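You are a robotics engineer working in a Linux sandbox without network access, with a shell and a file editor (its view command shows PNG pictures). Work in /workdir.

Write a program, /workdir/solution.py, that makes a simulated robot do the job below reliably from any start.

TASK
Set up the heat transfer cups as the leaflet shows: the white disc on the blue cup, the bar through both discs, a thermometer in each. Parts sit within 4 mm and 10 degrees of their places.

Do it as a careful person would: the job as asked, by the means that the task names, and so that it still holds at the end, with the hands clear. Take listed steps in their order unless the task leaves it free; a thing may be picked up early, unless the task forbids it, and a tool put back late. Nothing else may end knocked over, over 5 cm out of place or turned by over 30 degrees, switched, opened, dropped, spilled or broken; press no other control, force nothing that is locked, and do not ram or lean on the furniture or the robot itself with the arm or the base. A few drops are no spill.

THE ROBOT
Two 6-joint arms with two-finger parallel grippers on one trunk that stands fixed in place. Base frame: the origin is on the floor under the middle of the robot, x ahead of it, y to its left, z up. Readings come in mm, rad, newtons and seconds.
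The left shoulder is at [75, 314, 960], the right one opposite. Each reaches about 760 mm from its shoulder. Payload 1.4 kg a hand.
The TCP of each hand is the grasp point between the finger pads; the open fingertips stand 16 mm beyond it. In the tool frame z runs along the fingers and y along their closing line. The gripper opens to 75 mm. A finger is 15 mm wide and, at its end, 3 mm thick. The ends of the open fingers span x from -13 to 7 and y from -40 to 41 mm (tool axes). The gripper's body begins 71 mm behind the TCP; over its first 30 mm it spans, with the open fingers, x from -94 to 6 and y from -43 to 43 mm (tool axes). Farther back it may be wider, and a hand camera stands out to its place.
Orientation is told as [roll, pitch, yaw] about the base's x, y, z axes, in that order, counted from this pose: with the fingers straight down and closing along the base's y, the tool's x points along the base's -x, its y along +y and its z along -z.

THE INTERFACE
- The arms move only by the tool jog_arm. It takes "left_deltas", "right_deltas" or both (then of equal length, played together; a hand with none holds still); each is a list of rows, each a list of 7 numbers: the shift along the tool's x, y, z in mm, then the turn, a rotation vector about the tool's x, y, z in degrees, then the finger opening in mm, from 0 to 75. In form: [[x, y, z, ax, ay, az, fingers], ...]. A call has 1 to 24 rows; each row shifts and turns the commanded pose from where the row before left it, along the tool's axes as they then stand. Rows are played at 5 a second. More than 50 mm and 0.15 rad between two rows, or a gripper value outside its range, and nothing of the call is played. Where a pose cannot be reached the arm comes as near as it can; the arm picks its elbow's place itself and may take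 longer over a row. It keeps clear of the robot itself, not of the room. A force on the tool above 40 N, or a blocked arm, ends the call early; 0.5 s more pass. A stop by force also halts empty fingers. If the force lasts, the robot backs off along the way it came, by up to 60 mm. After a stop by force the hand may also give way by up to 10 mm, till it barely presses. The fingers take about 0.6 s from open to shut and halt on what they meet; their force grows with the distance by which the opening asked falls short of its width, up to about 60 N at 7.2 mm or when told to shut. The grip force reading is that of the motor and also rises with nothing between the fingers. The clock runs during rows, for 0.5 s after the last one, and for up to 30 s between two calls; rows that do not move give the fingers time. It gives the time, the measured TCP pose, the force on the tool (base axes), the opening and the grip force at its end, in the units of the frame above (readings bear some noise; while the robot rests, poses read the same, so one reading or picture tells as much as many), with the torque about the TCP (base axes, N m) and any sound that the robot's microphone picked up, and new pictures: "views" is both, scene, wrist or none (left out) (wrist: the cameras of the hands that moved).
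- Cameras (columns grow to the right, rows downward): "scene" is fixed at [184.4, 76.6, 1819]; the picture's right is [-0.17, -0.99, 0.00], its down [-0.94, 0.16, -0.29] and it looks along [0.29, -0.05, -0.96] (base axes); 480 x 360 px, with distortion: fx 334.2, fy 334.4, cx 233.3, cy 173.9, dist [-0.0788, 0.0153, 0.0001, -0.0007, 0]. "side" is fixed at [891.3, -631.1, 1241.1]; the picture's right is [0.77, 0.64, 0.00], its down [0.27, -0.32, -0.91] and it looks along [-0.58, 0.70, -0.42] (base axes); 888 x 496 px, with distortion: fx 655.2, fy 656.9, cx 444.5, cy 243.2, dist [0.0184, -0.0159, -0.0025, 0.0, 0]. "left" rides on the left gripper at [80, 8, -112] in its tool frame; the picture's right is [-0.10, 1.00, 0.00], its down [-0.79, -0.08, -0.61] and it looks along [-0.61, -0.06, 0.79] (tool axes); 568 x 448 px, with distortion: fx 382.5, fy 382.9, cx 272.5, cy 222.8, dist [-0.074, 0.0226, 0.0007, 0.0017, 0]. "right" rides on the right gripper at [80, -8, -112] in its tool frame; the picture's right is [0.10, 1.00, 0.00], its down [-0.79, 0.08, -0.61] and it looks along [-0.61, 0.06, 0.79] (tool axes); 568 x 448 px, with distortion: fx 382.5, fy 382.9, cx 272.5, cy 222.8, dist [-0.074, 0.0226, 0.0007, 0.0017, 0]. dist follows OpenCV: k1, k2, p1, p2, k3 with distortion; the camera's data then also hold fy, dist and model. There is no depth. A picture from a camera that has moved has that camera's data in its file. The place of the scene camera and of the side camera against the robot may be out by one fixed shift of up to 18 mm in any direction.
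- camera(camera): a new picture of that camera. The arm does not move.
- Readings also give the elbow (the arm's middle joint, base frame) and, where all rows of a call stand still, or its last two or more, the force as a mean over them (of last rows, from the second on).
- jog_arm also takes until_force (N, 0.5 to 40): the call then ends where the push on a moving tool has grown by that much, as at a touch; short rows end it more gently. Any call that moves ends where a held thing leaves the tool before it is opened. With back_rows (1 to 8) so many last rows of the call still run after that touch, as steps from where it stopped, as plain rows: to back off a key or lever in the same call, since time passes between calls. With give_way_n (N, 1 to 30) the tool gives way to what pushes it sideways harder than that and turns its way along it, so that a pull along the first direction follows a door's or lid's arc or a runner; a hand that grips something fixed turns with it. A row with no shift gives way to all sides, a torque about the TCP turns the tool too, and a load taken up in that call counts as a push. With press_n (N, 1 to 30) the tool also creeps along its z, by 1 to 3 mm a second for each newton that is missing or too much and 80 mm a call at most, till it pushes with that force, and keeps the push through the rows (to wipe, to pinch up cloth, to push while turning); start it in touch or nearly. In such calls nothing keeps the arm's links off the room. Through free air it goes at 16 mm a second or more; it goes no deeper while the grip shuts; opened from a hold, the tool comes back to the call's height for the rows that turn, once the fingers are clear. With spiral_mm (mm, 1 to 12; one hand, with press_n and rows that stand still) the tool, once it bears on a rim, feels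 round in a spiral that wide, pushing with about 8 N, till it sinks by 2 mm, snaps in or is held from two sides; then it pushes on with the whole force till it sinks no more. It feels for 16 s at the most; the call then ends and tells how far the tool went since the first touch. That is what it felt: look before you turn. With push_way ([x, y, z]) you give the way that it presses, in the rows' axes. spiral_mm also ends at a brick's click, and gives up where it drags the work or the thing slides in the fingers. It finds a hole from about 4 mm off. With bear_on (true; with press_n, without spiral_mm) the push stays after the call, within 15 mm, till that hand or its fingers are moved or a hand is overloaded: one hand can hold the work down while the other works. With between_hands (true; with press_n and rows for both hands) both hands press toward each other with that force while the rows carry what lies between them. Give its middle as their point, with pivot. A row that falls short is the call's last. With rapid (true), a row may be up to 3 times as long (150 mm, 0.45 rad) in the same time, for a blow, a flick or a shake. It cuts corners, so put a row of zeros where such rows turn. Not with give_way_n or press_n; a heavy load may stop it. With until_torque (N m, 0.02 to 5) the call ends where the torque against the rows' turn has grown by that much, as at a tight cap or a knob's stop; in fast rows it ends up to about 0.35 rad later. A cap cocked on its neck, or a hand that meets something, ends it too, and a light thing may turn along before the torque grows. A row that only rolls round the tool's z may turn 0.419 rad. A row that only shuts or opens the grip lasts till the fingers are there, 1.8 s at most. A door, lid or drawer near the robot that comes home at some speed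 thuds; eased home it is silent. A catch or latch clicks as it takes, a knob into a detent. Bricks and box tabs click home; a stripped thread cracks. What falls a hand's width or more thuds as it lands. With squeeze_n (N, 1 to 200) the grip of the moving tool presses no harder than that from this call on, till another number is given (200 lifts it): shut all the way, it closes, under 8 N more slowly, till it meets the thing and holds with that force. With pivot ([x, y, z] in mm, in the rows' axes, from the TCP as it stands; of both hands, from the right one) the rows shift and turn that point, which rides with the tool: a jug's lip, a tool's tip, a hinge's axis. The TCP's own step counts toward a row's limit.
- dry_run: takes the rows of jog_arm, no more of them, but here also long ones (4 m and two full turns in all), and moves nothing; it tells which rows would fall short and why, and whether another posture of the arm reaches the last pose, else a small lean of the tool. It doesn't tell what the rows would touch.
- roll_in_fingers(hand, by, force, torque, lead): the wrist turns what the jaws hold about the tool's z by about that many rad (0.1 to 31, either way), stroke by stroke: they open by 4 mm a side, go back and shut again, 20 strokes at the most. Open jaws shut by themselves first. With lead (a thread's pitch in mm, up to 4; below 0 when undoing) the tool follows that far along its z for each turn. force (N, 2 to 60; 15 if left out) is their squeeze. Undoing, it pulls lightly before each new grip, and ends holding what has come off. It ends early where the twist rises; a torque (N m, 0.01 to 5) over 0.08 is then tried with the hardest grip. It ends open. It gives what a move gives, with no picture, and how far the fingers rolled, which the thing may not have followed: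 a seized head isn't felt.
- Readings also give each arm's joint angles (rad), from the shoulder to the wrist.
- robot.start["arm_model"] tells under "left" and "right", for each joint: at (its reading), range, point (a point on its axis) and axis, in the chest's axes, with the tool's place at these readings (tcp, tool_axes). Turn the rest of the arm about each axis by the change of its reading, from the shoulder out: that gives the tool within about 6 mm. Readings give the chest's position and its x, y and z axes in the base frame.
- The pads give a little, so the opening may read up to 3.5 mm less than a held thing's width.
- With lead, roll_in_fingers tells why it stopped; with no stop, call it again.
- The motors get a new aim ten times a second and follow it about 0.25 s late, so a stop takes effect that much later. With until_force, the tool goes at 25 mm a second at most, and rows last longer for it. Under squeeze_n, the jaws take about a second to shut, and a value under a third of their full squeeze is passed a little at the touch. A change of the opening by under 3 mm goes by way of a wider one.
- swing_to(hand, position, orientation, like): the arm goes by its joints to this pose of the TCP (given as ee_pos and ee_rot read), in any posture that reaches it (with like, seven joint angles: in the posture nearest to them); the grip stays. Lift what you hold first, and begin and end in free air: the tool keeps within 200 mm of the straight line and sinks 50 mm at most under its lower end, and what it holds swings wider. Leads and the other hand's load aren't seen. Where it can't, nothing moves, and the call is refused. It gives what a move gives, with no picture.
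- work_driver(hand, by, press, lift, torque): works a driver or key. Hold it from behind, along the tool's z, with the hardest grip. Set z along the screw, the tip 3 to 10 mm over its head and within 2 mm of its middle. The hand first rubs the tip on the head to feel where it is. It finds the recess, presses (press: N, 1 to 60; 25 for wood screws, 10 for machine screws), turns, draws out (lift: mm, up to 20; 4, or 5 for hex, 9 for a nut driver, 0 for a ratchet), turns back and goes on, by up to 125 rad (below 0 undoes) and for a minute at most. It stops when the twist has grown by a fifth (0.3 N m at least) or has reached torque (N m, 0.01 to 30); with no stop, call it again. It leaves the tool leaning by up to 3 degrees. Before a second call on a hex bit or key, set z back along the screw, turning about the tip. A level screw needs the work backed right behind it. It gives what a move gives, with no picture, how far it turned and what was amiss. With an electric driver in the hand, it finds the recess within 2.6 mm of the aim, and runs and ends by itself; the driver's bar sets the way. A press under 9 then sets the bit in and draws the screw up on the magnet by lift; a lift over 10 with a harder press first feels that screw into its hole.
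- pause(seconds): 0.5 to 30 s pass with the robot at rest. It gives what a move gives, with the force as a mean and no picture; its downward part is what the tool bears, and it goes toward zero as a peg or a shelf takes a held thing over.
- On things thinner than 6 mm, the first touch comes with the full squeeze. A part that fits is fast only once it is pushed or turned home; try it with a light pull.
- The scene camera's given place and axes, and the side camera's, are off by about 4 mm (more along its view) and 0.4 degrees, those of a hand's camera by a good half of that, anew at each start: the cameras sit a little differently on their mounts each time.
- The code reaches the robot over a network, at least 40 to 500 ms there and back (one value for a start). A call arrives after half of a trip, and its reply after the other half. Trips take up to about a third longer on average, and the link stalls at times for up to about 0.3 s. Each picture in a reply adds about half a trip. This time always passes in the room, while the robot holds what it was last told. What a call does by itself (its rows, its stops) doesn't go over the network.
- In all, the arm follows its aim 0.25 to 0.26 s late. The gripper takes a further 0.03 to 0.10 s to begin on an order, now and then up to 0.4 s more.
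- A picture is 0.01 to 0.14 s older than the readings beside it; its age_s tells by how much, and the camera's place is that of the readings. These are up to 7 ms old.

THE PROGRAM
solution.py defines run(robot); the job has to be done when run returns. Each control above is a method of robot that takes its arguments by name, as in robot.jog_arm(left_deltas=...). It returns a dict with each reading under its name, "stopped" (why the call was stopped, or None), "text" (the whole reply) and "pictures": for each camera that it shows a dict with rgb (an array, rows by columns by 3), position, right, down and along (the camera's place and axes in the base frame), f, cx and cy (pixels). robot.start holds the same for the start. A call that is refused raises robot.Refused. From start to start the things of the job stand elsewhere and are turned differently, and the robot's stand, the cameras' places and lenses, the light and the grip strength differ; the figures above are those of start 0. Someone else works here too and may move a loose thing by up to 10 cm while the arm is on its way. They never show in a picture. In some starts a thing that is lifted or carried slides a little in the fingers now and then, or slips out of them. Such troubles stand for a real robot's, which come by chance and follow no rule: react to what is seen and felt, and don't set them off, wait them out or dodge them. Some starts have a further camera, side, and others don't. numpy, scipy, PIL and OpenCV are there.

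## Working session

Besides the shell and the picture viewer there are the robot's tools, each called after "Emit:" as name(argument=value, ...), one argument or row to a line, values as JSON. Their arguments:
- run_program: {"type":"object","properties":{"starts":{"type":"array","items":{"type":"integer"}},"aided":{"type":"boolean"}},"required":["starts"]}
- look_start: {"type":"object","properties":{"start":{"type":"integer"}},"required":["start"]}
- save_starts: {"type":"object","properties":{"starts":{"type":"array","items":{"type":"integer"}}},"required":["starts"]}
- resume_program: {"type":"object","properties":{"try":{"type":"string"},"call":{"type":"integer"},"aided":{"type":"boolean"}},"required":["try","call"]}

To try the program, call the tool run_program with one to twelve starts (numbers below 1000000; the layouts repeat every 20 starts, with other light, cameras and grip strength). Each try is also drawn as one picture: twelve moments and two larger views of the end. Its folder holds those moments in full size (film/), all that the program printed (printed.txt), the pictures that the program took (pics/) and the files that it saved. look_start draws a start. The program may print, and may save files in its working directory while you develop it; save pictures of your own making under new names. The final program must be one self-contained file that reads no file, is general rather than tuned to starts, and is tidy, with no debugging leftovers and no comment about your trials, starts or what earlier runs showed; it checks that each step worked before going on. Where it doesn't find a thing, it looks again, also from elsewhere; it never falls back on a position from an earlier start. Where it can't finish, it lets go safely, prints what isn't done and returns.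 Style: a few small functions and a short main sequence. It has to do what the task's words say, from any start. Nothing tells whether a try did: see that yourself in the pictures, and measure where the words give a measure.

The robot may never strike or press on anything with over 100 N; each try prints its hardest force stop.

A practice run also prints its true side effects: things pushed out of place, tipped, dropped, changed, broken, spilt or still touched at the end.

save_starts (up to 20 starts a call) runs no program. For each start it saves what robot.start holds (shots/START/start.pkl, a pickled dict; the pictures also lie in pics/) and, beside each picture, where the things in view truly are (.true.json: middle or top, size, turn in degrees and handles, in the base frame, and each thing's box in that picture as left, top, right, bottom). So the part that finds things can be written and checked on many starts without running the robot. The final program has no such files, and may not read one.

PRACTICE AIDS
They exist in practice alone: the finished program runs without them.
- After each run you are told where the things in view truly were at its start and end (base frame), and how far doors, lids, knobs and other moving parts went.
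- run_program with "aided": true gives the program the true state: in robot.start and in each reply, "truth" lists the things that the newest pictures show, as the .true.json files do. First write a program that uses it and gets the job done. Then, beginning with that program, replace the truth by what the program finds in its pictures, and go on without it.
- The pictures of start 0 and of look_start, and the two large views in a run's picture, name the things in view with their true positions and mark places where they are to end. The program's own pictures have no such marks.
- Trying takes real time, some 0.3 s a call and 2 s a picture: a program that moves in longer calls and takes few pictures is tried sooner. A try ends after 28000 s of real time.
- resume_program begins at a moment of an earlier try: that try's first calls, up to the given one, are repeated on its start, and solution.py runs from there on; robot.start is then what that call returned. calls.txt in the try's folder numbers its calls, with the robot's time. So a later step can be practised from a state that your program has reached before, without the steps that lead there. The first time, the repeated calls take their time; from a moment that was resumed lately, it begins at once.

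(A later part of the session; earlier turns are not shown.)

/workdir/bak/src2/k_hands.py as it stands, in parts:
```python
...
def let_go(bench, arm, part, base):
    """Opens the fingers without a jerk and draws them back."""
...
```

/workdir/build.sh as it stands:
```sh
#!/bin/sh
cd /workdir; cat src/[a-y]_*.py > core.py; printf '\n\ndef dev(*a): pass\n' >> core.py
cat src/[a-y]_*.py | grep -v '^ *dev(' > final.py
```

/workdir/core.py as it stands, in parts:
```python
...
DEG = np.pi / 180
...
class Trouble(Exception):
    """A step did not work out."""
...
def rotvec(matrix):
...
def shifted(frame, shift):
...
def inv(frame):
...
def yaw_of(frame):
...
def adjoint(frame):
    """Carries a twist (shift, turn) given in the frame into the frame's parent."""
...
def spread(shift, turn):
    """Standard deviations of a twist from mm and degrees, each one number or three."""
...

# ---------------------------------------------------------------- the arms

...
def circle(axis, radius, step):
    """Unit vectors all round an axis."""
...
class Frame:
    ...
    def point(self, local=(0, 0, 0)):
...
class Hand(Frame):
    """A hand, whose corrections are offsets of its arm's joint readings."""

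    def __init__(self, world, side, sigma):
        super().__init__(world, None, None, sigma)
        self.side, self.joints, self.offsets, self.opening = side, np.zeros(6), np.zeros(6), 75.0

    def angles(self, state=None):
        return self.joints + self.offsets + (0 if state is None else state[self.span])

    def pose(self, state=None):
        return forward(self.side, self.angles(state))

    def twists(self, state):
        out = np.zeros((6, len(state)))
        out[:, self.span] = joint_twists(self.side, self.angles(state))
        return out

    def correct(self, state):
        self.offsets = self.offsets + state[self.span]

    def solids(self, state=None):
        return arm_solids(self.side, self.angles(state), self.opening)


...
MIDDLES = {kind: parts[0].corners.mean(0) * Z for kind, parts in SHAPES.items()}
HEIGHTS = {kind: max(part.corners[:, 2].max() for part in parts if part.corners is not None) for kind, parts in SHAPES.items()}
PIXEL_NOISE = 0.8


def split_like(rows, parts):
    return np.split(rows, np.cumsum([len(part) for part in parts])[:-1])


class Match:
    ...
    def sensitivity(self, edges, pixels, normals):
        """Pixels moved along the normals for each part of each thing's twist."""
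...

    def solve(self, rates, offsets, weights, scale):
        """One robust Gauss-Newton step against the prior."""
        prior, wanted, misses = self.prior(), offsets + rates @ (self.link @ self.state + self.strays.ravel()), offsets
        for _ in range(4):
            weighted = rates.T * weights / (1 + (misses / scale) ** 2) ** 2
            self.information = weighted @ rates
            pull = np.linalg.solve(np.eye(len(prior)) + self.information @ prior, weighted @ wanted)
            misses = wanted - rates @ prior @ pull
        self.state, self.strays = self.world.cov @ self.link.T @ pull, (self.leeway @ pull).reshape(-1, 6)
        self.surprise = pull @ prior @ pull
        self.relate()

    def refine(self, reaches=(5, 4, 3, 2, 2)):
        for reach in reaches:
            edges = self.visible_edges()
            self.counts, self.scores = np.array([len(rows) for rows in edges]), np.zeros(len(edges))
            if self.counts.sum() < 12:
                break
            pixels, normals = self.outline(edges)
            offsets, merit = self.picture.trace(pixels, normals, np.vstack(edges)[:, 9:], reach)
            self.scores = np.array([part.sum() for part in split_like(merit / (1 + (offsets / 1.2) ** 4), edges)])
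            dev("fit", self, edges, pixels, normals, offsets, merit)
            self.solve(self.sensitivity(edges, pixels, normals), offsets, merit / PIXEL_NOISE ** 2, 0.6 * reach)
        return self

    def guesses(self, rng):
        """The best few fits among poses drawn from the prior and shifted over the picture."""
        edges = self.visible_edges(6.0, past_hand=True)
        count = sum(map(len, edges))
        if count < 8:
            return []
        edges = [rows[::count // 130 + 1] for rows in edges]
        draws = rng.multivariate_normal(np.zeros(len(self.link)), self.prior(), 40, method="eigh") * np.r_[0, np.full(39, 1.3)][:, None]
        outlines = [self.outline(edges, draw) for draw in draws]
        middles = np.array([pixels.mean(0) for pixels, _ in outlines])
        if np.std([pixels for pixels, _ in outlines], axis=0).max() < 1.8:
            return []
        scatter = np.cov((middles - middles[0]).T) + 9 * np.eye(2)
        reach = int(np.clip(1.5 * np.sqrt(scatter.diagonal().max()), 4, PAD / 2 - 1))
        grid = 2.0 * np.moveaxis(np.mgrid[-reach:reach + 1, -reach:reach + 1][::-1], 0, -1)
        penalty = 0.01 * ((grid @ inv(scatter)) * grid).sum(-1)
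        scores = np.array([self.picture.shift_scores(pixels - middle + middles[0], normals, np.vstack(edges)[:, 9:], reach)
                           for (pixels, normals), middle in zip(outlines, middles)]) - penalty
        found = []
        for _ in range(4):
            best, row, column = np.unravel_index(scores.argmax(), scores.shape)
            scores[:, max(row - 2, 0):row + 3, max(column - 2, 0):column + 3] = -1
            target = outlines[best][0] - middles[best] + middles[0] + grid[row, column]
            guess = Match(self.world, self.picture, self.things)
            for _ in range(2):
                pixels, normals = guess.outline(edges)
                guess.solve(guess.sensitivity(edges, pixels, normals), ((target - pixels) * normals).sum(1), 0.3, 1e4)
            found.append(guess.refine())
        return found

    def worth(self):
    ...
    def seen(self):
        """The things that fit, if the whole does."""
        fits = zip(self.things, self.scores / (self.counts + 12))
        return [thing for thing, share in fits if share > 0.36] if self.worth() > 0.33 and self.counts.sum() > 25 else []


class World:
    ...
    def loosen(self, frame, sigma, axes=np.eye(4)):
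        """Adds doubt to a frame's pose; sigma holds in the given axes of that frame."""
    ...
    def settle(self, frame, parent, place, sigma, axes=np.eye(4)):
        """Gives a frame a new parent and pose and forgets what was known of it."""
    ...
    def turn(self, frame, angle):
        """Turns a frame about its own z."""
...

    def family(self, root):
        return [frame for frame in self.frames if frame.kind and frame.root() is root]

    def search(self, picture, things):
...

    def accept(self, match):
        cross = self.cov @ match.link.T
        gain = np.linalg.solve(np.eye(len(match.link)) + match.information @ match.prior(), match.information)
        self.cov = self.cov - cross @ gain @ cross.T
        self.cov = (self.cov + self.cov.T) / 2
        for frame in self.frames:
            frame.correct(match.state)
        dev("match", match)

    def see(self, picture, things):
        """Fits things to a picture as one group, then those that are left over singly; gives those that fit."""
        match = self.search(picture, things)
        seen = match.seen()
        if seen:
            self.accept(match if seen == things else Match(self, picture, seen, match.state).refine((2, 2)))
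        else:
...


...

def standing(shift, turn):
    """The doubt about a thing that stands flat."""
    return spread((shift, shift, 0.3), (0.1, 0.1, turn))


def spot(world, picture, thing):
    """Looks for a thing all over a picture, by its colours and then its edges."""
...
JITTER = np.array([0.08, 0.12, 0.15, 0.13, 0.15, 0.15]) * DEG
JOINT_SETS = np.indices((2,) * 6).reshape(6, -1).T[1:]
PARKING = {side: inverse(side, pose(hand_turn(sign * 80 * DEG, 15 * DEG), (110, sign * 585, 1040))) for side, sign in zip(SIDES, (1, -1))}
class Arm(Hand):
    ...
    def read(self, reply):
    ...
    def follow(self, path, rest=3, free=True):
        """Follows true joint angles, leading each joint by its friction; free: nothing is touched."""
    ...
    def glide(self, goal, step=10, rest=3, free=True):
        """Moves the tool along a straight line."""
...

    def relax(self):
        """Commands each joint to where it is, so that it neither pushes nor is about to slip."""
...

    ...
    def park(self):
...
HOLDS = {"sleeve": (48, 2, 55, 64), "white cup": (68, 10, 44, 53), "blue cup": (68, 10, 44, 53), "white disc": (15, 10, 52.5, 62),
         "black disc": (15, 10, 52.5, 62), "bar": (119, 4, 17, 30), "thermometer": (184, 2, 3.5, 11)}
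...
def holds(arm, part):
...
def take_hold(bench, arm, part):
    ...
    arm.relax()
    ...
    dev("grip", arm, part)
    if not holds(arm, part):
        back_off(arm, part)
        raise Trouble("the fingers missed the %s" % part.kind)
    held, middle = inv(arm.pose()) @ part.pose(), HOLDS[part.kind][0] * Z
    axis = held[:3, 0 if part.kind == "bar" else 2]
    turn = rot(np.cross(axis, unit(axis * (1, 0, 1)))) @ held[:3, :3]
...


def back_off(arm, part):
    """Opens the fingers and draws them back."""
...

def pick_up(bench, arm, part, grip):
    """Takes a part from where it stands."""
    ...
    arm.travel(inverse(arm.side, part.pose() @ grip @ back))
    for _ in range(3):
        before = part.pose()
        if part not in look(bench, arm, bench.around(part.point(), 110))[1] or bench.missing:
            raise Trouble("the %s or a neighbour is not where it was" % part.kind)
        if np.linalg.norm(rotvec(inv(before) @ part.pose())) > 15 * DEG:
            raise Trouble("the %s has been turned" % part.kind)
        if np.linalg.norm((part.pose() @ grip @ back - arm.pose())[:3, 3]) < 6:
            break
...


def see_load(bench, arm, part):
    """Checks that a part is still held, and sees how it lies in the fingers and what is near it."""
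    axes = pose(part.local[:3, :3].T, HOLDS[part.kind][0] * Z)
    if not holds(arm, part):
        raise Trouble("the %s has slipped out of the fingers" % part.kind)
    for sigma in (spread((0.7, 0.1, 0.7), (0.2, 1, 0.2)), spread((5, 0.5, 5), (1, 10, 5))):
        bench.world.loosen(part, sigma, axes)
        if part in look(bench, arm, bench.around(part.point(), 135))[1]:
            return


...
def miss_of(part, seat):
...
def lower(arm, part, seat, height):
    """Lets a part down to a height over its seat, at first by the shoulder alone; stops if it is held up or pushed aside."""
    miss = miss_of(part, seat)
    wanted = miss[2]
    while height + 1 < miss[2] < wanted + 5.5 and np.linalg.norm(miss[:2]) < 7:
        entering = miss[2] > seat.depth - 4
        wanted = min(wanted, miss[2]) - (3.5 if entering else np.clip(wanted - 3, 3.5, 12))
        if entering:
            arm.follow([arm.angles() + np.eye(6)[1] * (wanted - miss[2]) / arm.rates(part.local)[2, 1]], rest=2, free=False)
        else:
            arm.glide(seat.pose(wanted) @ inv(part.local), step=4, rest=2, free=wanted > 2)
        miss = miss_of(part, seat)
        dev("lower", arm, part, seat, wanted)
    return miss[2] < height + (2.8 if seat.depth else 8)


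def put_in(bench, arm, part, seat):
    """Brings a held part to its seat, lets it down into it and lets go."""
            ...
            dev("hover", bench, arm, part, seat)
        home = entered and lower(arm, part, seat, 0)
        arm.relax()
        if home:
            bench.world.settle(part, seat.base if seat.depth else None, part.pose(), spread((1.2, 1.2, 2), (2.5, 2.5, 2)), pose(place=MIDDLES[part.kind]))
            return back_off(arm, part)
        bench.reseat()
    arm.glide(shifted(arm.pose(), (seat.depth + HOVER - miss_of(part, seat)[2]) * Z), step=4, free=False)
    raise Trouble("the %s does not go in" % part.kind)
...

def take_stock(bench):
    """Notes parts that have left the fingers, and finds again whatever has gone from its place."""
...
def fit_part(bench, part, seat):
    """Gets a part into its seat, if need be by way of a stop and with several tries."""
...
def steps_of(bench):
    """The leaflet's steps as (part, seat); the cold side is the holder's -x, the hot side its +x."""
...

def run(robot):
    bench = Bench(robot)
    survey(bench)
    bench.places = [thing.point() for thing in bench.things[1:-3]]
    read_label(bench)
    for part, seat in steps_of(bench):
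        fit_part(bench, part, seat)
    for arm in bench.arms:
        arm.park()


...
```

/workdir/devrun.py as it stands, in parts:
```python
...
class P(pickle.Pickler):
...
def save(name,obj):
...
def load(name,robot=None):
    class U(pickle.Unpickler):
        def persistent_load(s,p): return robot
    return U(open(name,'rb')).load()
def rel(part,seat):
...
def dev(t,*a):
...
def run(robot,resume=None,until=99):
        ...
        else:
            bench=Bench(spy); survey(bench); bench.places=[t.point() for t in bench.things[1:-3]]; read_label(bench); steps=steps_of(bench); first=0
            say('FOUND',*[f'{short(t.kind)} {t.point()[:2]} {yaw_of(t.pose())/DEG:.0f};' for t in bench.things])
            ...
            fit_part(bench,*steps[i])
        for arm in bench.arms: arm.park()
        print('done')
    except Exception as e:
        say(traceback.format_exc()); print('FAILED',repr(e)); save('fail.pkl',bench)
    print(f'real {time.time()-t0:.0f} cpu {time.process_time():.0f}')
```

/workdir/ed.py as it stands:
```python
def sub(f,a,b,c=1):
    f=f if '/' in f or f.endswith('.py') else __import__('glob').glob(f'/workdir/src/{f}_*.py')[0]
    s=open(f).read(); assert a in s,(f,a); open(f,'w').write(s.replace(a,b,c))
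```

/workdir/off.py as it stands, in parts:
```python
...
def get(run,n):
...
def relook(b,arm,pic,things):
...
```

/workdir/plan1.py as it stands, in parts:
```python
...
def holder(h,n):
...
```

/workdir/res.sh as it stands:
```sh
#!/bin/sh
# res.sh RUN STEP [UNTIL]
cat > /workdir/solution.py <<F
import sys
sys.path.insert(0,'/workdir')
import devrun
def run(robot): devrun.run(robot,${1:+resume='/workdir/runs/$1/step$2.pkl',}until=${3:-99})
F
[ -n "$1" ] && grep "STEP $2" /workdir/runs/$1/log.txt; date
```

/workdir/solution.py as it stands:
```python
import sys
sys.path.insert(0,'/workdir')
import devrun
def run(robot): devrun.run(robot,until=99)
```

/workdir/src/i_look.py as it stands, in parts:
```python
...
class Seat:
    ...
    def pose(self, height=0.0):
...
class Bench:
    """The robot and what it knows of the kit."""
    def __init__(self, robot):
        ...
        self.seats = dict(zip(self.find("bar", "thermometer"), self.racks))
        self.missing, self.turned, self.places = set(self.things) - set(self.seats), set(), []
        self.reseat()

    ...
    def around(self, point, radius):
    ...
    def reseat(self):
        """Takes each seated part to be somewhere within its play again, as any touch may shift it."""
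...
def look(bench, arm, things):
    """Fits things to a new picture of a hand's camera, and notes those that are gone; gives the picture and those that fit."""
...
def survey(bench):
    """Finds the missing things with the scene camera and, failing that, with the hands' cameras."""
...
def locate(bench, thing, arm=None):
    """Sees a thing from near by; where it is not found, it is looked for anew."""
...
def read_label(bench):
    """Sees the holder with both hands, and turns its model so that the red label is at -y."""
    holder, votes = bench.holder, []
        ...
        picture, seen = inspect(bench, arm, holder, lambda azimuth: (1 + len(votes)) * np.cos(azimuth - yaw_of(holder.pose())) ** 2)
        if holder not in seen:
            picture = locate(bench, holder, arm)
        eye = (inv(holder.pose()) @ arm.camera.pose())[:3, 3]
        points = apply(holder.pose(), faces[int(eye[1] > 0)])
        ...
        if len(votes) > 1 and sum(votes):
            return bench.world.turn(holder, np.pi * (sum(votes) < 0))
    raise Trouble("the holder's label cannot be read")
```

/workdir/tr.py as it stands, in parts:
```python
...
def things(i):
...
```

```bash
cd /workdir && export OMP_NUM_THREADS=1 OPENBLAS_NUM_THREADS=1; cat > /tmp/e1.py <<'EOF'
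from ed import sub
# width nuisance
sub('e','''    def solve(self, rates, offsets, weights, scale):
        """One robust Gauss-Newton step against the prior."""
        prior, wanted, misses = self.prior(), offsets + rates @ (self.link @ self.state + self.strays.ravel()), offsets
        for _ in range(4):
            weighted = rates.T * weights / (1 + (misses / scale) ** 2) ** 2
            self.information = weighted @ rates
            pull = np.linalg.solve(np.eye(len(prior)) + self.information @ prior, weighted @ wanted)
            misses = wanted - rates @ prior @ pull
''','''    def swelling(self, edges):
        """Pixels by which the edges may lie off because a glass tube seems thinner or thicker than it is."""
        return np.vstack([(thing.kind == "thermometer") * np.abs(rows[:, 5:6]) * np.c_[np.ones(len(rows)), rows[:, 2] / 100 - 1]
                          for thing, rows in zip(self.things, edges)])

    def solve(self, edges, pixels, normals, offsets, weights, scale):
        """One robust Gauss-Newton step against the prior."""
        rates, swelling, prior = self.sensitivity(edges, pixels, normals), self.swelling(edges), self.prior()
        wanted, misses = offsets + rates @ (self.link @ self.state + self.strays.ravel()), offsets
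        for _ in range(4):
            trust = weights / (1 + (misses / scale) ** 2) ** 2
            swollen = np.linalg.solve(swelling.T * trust @ swelling + np.eye(2), swelling.T * trust)
            weighted = rates.T * trust - rates.T * trust @ swelling @ swollen
            self.information = weighted @ rates
            pull = np.linalg.solve(np.eye(len(prior)) + self.information @ prior, weighted @ wanted)
            misses = wanted - rates @ prior @ pull
            misses -= swelling @ (swollen @ misses)
''')
sub('e','self.solve(self.sensitivity(edges, pixels, normals), offsets,','self.solve(edges, pixels, normals, offsets,')
sub('e','guess.solve(guess.sensitivity(edges, pixels, normals), ((target','guess.solve(edges, pixels, normals, ((target')
sub('e','''        fits = zip(self.things, self.scores / (self.counts + 12))
        return [thing for thing, share in fits if share > 0.36] if self.worth() > 0.33 and self.counts.sum() > 25 else []
''','''        fits = self.scores > 4.3 + self.counts * [0.52 if thing.kind in WOODEN else 0.36 for thing in self.things]
        return [thing for thing, fit in zip(self.things, fits) if fit and self.worth() > 0.33 and self.counts.sum() > 25]
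''')
sub('e','PIXEL_NOISE = 0.8\n','WOODEN = ("holder", "stand", "block")\nPIXEL_NOISE = 0.8\n')
sub('e','''    def accept(self, match):''','''    def best_match(self, picture, things):
        """Fits things where they are expected or, if that is clearly better, as slid in the fingers or over the table."""
        match, cov, root = self.search(picture, things), self.cov.copy(), things[0]
        if root.root() is root and match.counts.sum() > 40 and (match.worth() < 0.55 or match.surprise > 20):
            if root.parent:
                self.loosen(root, spread((5, 0.5, 5), (1, 10, 5)), inv(root.local))
            else:
                self.loosen(root, standing(20, 10), level_axes(root))
            other = self.search(picture, things)
            if other.seen() and other.worth() > max(0.45, match.worth() + 0.08):
                dev("slid", root.kind, round(match.worth(), 2), round(other.worth(), 2), other.state[root.span] / spread(1, 1))
                return other
            self.cov = cov
        return match

    def accept(self, match):''')
sub('e','''        match = self.search(picture, things)
        seen = match.seen()''','''        match = self.best_match(picture, things)
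        seen = match.seen()''')
sub('e','''    def family(self, root):''','''    def memory(self):
        return self.cov.copy(), [frame.local for frame in self.frames]

    def recall(self, memory):
        self.cov = memory[0].copy()
        for frame, local in zip(self.frames, memory[1]):
            frame.local = local

    def family(self, root):''')
sub('e','''    """A hand, whose corrections are offsets of its arm's joint readings."""

    def __init__(self, world, side, sigma):
        super().__init__(world, None, None, sigma)
        self.side, self.joints, self.offsets, self.opening = side, np.zeros(6), np.zeros(6), 75.0
''','''    """A hand; in place of a local pose it has the offsets of its arm's joint readings."""

    def __init__(self, world, side, sigma):
        super().__init__(world, None, np.zeros(6), sigma)
        self.side, self.joints, self.opening = side, np.zeros(6), 75.0

    @property
    def offsets(self):
        return self.local
''')
sub('e','self.offsets = self.offsets + state[self.span]','self.local = self.local + state[self.span]')
sub('e','''def split_like(''','''def level_axes(thing):
    """The base's axes at a thing's middle, in its own frame."""
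    return pose(thing.pose()[:3, :3].T, MIDDLES[thing.kind])


def split_like(''')
sub('f','''def standing(shift, turn):
    """The doubt about a thing that stands flat."""
    return spread((shift, shift, 0.3), (0.1, 0.1, turn))


''','')
sub('a','''# ---------------------------------------------------------------- the arms''','''def standing(shift, turn):
    """The doubt about a thing that rests on the table."""
    return spread((shift, shift, 0.3), (0.1, 0.1, turn))


# ---------------------------------------------------------------- the arms''')
# sink / wiggle
sub('h','''    def relax(self):''','''    def sink(self, frame, depth, wiggle):
        """Lowers a frame on the tool by the shoulder alone; if asked, other joints wiggle it meanwhile."""
        rates = self.rates(frame)[:3]
        turns = (WIGGLE if wiggle else WIGGLE[-1:]) @ np.linalg.pinv(rates * (1, 0, 1, 1, 0, 0), 0.15).T
        self.follow(self.angles() + turns - np.eye(6)[1] * depth / rates[2, 1], rest=2, free=False)

    def relax(self):''')
sub('h','''JOINT_SETS =''','''WIGGLE = np.vstack([1.3 * circle(Z, 1, 1), np.zeros(3)])
JOINT_SETS =''')
sub('k','''    """Lets a part down to a height over its seat, at first by the shoulder alone; stops if it is held up or pushed aside."""
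    miss = miss_of(part, seat)
    wanted = miss[2]
    while height + 1 < miss[2] < wanted + 5.5 and np.linalg.norm(miss[:2]) < 7:
        entering = miss[2] > seat.depth - 4
        wanted = min(wanted, miss[2]) - (3.5 if entering else np.clip(wanted - 3, 3.5, 12))
        if entering:
            arm.follow([arm.angles() + np.eye(6)[1] * (wanted - miss[2]) / arm.rates(part.local)[2, 1]], rest=2, free=False)
        else:
            arm.glide(seat.pose(wanted) @ inv(part.local), step=4, rest=2, free=wanted > 2)
        miss = miss_of(part, seat)
        dev("lower", arm, part, seat, wanted)
    return miss[2] < height + (2.8 if seat.depth else 8)
''','''    """Lets a part down to just over a height in its seat; gives up if it is held up or pushed aside."""
    miss = miss_of(part, seat)
    wanted = miss[2]
    while height + 3 < miss[2] < wanted + 9.5 and np.linalg.norm(miss[:2]) < 7:
        held_up = wanted + 3.2 < miss[2] < seat.depth + 1.5
        if held_up or miss[2] > seat.depth - 4:
            wanted = min(wanted, miss[2]) - 3
            arm.sink(part.local, miss[2] - wanted, held_up)
        else:
            wanted = min(wanted, miss[2]) - np.clip(wanted - height - 1.5, 1.5, 12)
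            arm.glide(seat.pose(wanted) @ inv(part.local), step=4, rest=2, free=wanted > 3)
        miss = miss_of(part, seat)
        dev("lower", arm, part, seat, wanted)
    return miss[2] < height + (4.5 if seat.depth else 8)


def centre(arm, part, seat):
    """Eases a part that is nearly down to the middle of its seat, so that the stack is not left pushed to one side."""
    for _ in range(3):
        if np.linalg.norm((part.point(seat.depth * Z) - seat.pose()[:3, 3])[:2]) > 1 and seat.depth:
            arm.glide(seat.pose(1.5) @ inv(part.local), step=5, rest=2, free=False)
            dev("lower", arm, part, seat, 1.5)
''')
sub('k','''        home = entered and lower(arm, part, seat, 0)
        arm.relax()
        if home:
            bench.world.settle(part, seat.base if seat.depth else None, part.pose(), spread((1.2, 1.2, 2), (2.5, 2.5, 2)), pose(place=MIDDLES[part.kind]))
            return back_off(arm, part)
        bench.reseat()
''','''        if entered and lower(arm, part, seat, 0):
            centre(arm, part, seat)
            return let_go(bench, arm, part, seat)
        arm.relax()
        bench.reseat()
''')
sub('k','''def put_in(bench''','''def let_go(bench, arm, part, seat):
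    arm.relax()
    place = shifted(part.pose(), -0.5 * miss_of(part, seat)[2] * Z)
    bench.world.settle(part, seat.base if seat.depth else None, place, spread((1.2, 1.2, 2), (2.5, 2.5, 2)), level_axes(part))
    back_off(arm, part)


def put_in(bench''')
sub('k','''    axes = pose(part.local[:3, :3].T, HOLDS[part.kind][0] * Z)
    if not holds(arm, part):
        raise Trouble("the %s has slipped out of the fingers" % part.kind)
    for sigma in (spread((0.7, 0.1, 0.7), (0.2, 1, 0.2)), spread((5, 0.5, 5), (1, 10, 5))):
        bench.world.loosen(part, sigma, axes)
        if part in look(bench, arm, bench.around(part.point(), 135))[1]:
            return
''','''    if not holds(arm, part):
        raise Trouble("the %s has slipped out of the fingers" % part.kind)
    bench.world.loosen(part, spread((0.7, 0.1, 0.7), (0.2, 1, 0.2)), pose(part.local[:3, :3].T, HOLDS[part.kind][0] * Z))
    look(bench, arm, bench.around(part.point(), 135))
''')
sub('k','''    for _ in range(3):
        before = part.pose()
        if part not in look(bench, arm, bench.around(part.point(), 110))[1] or bench.missing:
            raise Trouble("the %s or a neighbour is not where it was" % part.kind)
        if np.linalg.norm(rotvec(inv(before) @ part.pose())) > 15 * DEG:
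            raise Trouble("the %s has been turned" % part.kind)
''','''    near = {thing: thing.pose() for thing in bench.around(part.point(), 110)}
    for _ in range(3):
        if part not in look(bench, arm, list(near))[1] or bench.missing or any(map(has_moved, near, near.values())):
            raise Trouble("the %s or a neighbour is not where it was" % part.kind)
''')
sub('k','''def pick_up(''','''def has_moved(thing, former):
    change = inv(former) @ thing.pose()
    return np.linalg.norm(change[:3, 3]) > 12 or np.linalg.norm(rotvec(change)) > 15 * DEG


def pick_up(''')
sub('i','''        self.missing, self.turned, self.places = set(self.things) - set(self.seats), set(), []
''','''        self.missing, self.turned, self.places = set(), set(), []
''')
open('src/i_look.py','a').write('''

def get_bearings(bench):
    """Finds the kit and gauges both arms against the holder; begins anew if the holder was moved meanwhile."""
    memory = bench.world.memory()
    for _ in range(3):
        bench.world.recall(memory)
        bench.missing, bench.turned = set(bench.things) - set(bench.seats), set()
        survey(bench)
        before = inv(bench.scene.pose()) @ bench.holder.pose()
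        labelled = read_label(bench)
        bench.missing.add(bench.holder)
        survey(bench)
        change = inv(before) @ inv(bench.scene.pose()) @ bench.holder.pose()
        dev("change", change[:3, 3], yaw_of(change) / DEG)
        if labelled and np.linalg.norm(change[:2, 3]) < 7 and abs(change[1, 0]) < 3 * DEG:
            bench.places = [thing.point() for thing in bench.things[1:-3]]
            return
    raise Trouble("the holder's place and label cannot be made out")
''')
sub('i','''    """Sees the holder with both hands, and turns its model so that the red label is at -y."""''','''    """Sees the holder with both hands, and turns its model so that the red label is at -y; tells whether that worked."""''')
sub('i','''        if holder not in seen:
            picture = locate(bench, holder, arm)
''','''        if holder not in seen:
            picture = locate(bench, holder, arm)
''')
sub('i','''            return bench.world.turn(holder, np.pi * (sum(votes) < 0))
    raise Trouble("the holder's label cannot be read")''','''            bench.world.turn(holder, np.pi * (sum(votes) < 0))
            return True
    return False''')
sub('m','''def run(robot):
    bench = Bench(robot)
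    survey(bench)
    bench.places = [thing.point() for thing in bench.things[1:-3]]
    read_label(bench)
    for part, seat in steps_of(bench):
        fit_part(bench, part, seat)
    for arm in bench.arms:
        arm.park()
''','''def clear_hands(bench):
    """Puts down whatever is still held and takes both hands away."""
    for arm in bench.arms:
        for action in (set_aside, lay_down):
            if arm.load:
                succeeds(bench, action, bench, arm)
        if not succeeds(bench, arm.park):
            succeeds(bench, arm.park)


def run(robot):
    bench = Bench(robot)
    try:
        get_bearings(bench)
        for part, seat in steps_of(bench):
            fit_part(bench, part, seat)
    except (Trouble, robot.Refused) as trouble:
        left = [part.kind for part in bench.things[4:] if part not in bench.seats or part.root() is not bench.holder]
        print("Not finished: %s. Not in place: %s." % (trouble, ", ".join(left)))
    clear_hands(bench)
''')
sub('k','''def take_stock(''','''def lay_down(bench, arm):
    """The last resort: lowers a held part until it touches something, and lets go."""
    part = arm.load
    for _ in range(60):
        height = arm.pose()[2, 3]
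        arm.glide(shifted(arm.pose(), -12 * Z), step=4, free=False)
        if arm.pose()[2, 3] > height - 4:
            break
    bench.world.settle(part, None, part.pose(), standing(20, 10))
    back_off(arm, part)


def succeeds(bench, action, *arguments):
    try:
        action(*arguments)
    except (Trouble, bench.robot.Refused) as trouble:
        dev("trouble", trouble)
        return False
    return True


def take_stock(''')
s=open('devrun.py').read()
s=s.replace("bench=Bench(spy); survey(bench); bench.places=[t.point() for t in bench.things[1:-3]]; read_label(bench); steps","bench=Bench(spy); get_bearings(bench); steps")
s=s.replace("""        for arm in bench.arms: arm.park()
        print('done')""","""        clear_hands(bench)
        print('done')""").replace("save('fail.pkl',bench)","save('fail.pkl',bench); clear_hands(bench)")
open('devrun.py','w').write(s)
# old pickles
s=open('off.py').read()
s=s.replace("    return U(open(name,'rb')).load()","""    o=U(open(name,'rb')).load(); b=o[0] if isinstance(o,tuple) else o
    for a in b.arms:
        if 'offsets' in vars(a): a.local=vars(a).pop('offsets')
    return o""")
open('off.py','w').write(s)
EOF
python /tmp/e1.py 2>&1 || PYTHONPATH=. python /tmp/e1.py; ./build.sh; python t13.py 2>&1 | grep -v '^  z' | cut -c1-260
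```

```text
/workdir/t13.py:14: RuntimeWarning: Mean of empty slice.
  if k.any(): print('  z',z0,k.sum(),of[k&(no[:,0]>0)].mean().round(2),of[k&(no[:,0]<0)].mean().round(2))
numpy/_core/_methods.py:144: RuntimeWarning: invalid value encountered in scalar divide
  ret = ret.dtype.type(ret / rcount)
015_start48 141 swing -28.1 -> -28.3 pt [-3.7  0.   3.9] [-5.3  0.2  3.3] sd 1.6749546692626638 ['[0.59 s1] thermometer 0.68/112']
015_start48 142 swing -18.8 -> -18.9 pt [-4.3 -0.2  8. ] [-4.5 -0.3  8.4] sd 1.2572308970077548 ['NO [0.44 s1] ', '[0.75 s0] thermometer 0.83/141']
015_start48 93 swing -79.9 -> -82.3 pt [-5.3 -0.   1.5] [-4.  -0.1 -1.2] sd 0.6693092611566845 ['[0.54 s0] thermometer 0.80/32', '[0.55 s5] thermometer 0.64/125']
015_start48 94 swing -81.7 -> -82.3 pt [-4.3 -0.1 -0.9] [-4.  -0.1 -1.5] sd 0.612746371285651 ['[0.49 s3] thermometer 0.56/125']
015_start45 105 swing -51.9 -> -48.0 pt [-4.4  0.   2.6] [-3.3  0.2 -0.3] sd 1.2295945271710271 ['[0.61 s1] thermometer 0.74/72', '[0.63 s8] thermometer 0.76/102']
015_start45 106 swing -46.9 -> -46.3 pt [-3.1  0.2 -0.2] [-2.7  0.2 -0.9] sd 1.1430693159698504 ['[0.76 s1] thermometer 0.87/102']
```

```bash
cd /workdir && export OMP_NUM_THREADS=1 OPENBLAS_NUM_THREADS=1; cat > t15.py <<'EOF'
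from off import *
import re,sys
np.set_printoptions(precision=1,suppress=True,linewidth=170)
sw=lambda L: np.degrees(np.arctan2(L[0,2],-L[2,2]))
# first own look after each thermometer grip vs. swing at the hover
for st in sys.argv[1:]:
    L=open(f'runs/015_start{st}/log.txt').read().split('\n'); th=False; first=None; last=0
    for l in L:
        if l.startswith('PLAN'): th='thermo' in l; first=None; gr=False
        if th and l.startswith('  grip'): gr=True
        m=re.match(r'pic (\d+)',l)
        if m:
            last=int(m[1])
            if th and gr and first is None: first=last
        if th and l.startswith('  hover') and first:
            b,arm,pic,things=get(f'015_start{st}',first); p=arm.load; s0=sw(p.local); ms=relook(b,arm,pic,things); s1=sw(p.local)
            sd=np.sqrt(b.world.cov[p.span,p.span].diagonal()[3:5].sum())/DEG
            b,arm,pic,things=get(f'015_start{st}',last); p=[a.load for a in b.arms if a.load][0]
            print(st,first,f'grip {s0:.1f} own {s1:.1f} sd {sd:.1f} final {sw(p.local):.1f}'); first=0
EOF
python t15.py 40 41 45 46 47 49 51 52 55
```

```text
40 98 grip -68.3 own -74.0 sd 0.7 final -66.6
40 118 grip -88.2 own -89.6 sd 0.8 final -89.5
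41 82 grip -56.1 own -51.8 sd 1.3 final -54.3
41 128 grip -68.2 own -66.3 sd 2.0 final -67.4
45 105 grip -51.9 own -48.0 sd 1.2 final -49.2
45 123 grip -32.3 own -29.6 sd 1.5 final -31.7
45 142 grip -36.1 own -36.3 sd 1.6 final -36.5
46 79 grip -32.2 own -32.8 sd 1.7 final -31.5
46 98 grip -27.9 own -28.2 sd 1.4 final -28.2
47 94 grip -36.0 own -36.0 sd 1.7 final -34.7
47 115 grip -32.2 own -30.0 sd 1.7 final -31.9
49 86 grip -43.9 own -42.0 sd 1.6 final -42.5
49 107 grip -43.9 own -42.4 sd 1.5 final -42.6
51 79 grip -48.2 own -44.9 sd 1.8 final -46.4
51 100 grip -31.8 own -29.3 sd 1.7 final -30.9
52 77 grip -39.6 own -38.8 sd 1.6 final -38.3
52 98 grip -27.9 own -26.4 sd 1.7 final -27.8
55 188 grip -63.9 own -63.0 sd 2.1 final -63.3
55 223 grip -60.2 own -53.9 sd 1.2 final -56.8
```

```bash
cd /workdir && export OMP_NUM_THREADS=1 OPENBLAS_NUM_THREADS=1; cat > /tmp/e2.py <<'EOF'
from ed import sub
sub('e','''    @staticmethod
    def stray_doubt(thing, relative):
        middle = MIDDLES[thing.kind]
        root = np.c_[adjoint(pose(place=middle)) * spread(0.15, 0.25), np.r_[0.004 * (inv(relative)[:3, 3] - middle), 0, 0, 0]]
        return root @ root.T
''','''    def stray_doubt(self, thing, relative):
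        """Distance shows less well than bearing; least of all how a thin tube leans toward the camera of its own hand."""
        middle = MIDDLES[thing.kind]
        root = np.c_[adjoint(pose(place=middle)) * spread(0.15, 0.25), np.r_[0.004 * (inv(relative)[:3, 3] - middle), 0, 0, 0]]
        if thing.kind == "thermometer" and thing.parent is not None and thing.parent is self.picture.camera.parent:
            root = np.c_[root, adjoint(inv(thing.local))[:, 4] * 6 * DEG]
        return root @ root.T
''')
EOF
PYTHONPATH=. python /tmp/e2.py; ./build.sh; python t15.py 40 41 45 51 55
```

```text
40 98 grip -68.3 own -69.7 sd 2.5 final -66.6
40 118 grip -88.2 own -88.7 sd 2.5 final -89.5
41 82 grip -56.1 own -55.3 sd 2.5 final -54.3
41 128 grip -68.2 own -67.8 sd 2.5 final -67.4
45 105 grip -51.9 own -51.4 sd 2.5 final -49.2
45 123 grip -32.3 own -31.7 sd 2.5 final -31.7
45 142 grip -36.1 own -34.8 sd 2.5 final -36.5
51 79 grip -48.2 own -47.0 sd 2.5 final -46.4
51 100 grip -31.8 own -31.3 sd 2.5 final -30.9
55 188 grip -63.9 own -62.2 sd 2.5 final -63.3
55 223 grip -60.2 own -59.1 sd 2.5 final -56.8
```

```bash
cd /workdir && ./build.sh && ./res.sh && python -c "import ast;ast.parse(open('final.py').read())" && python -m pyflakes final.py 2>&1 | head
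```

```text
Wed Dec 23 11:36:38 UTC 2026Traceback (most recent call last):
  File "<string>", line 1, in <module>
    import ast;ast.parse(open('final.py').read())
               ~~~~~~~~~^^^^^^^^^^^^^^^^^^^^^^^^^
    return compile(source, filename, mode, flags,
                   _feature_version=feature_version, optimize=optimize)
  File "<unknown>", line 745
    return seen + [thing for thing in things if len(things) > 1 and thing not in seen and self.see(picture, [thing])]
    ^^^^^^
IndentationError: expected an indented block after 'else' statement on line 744
```

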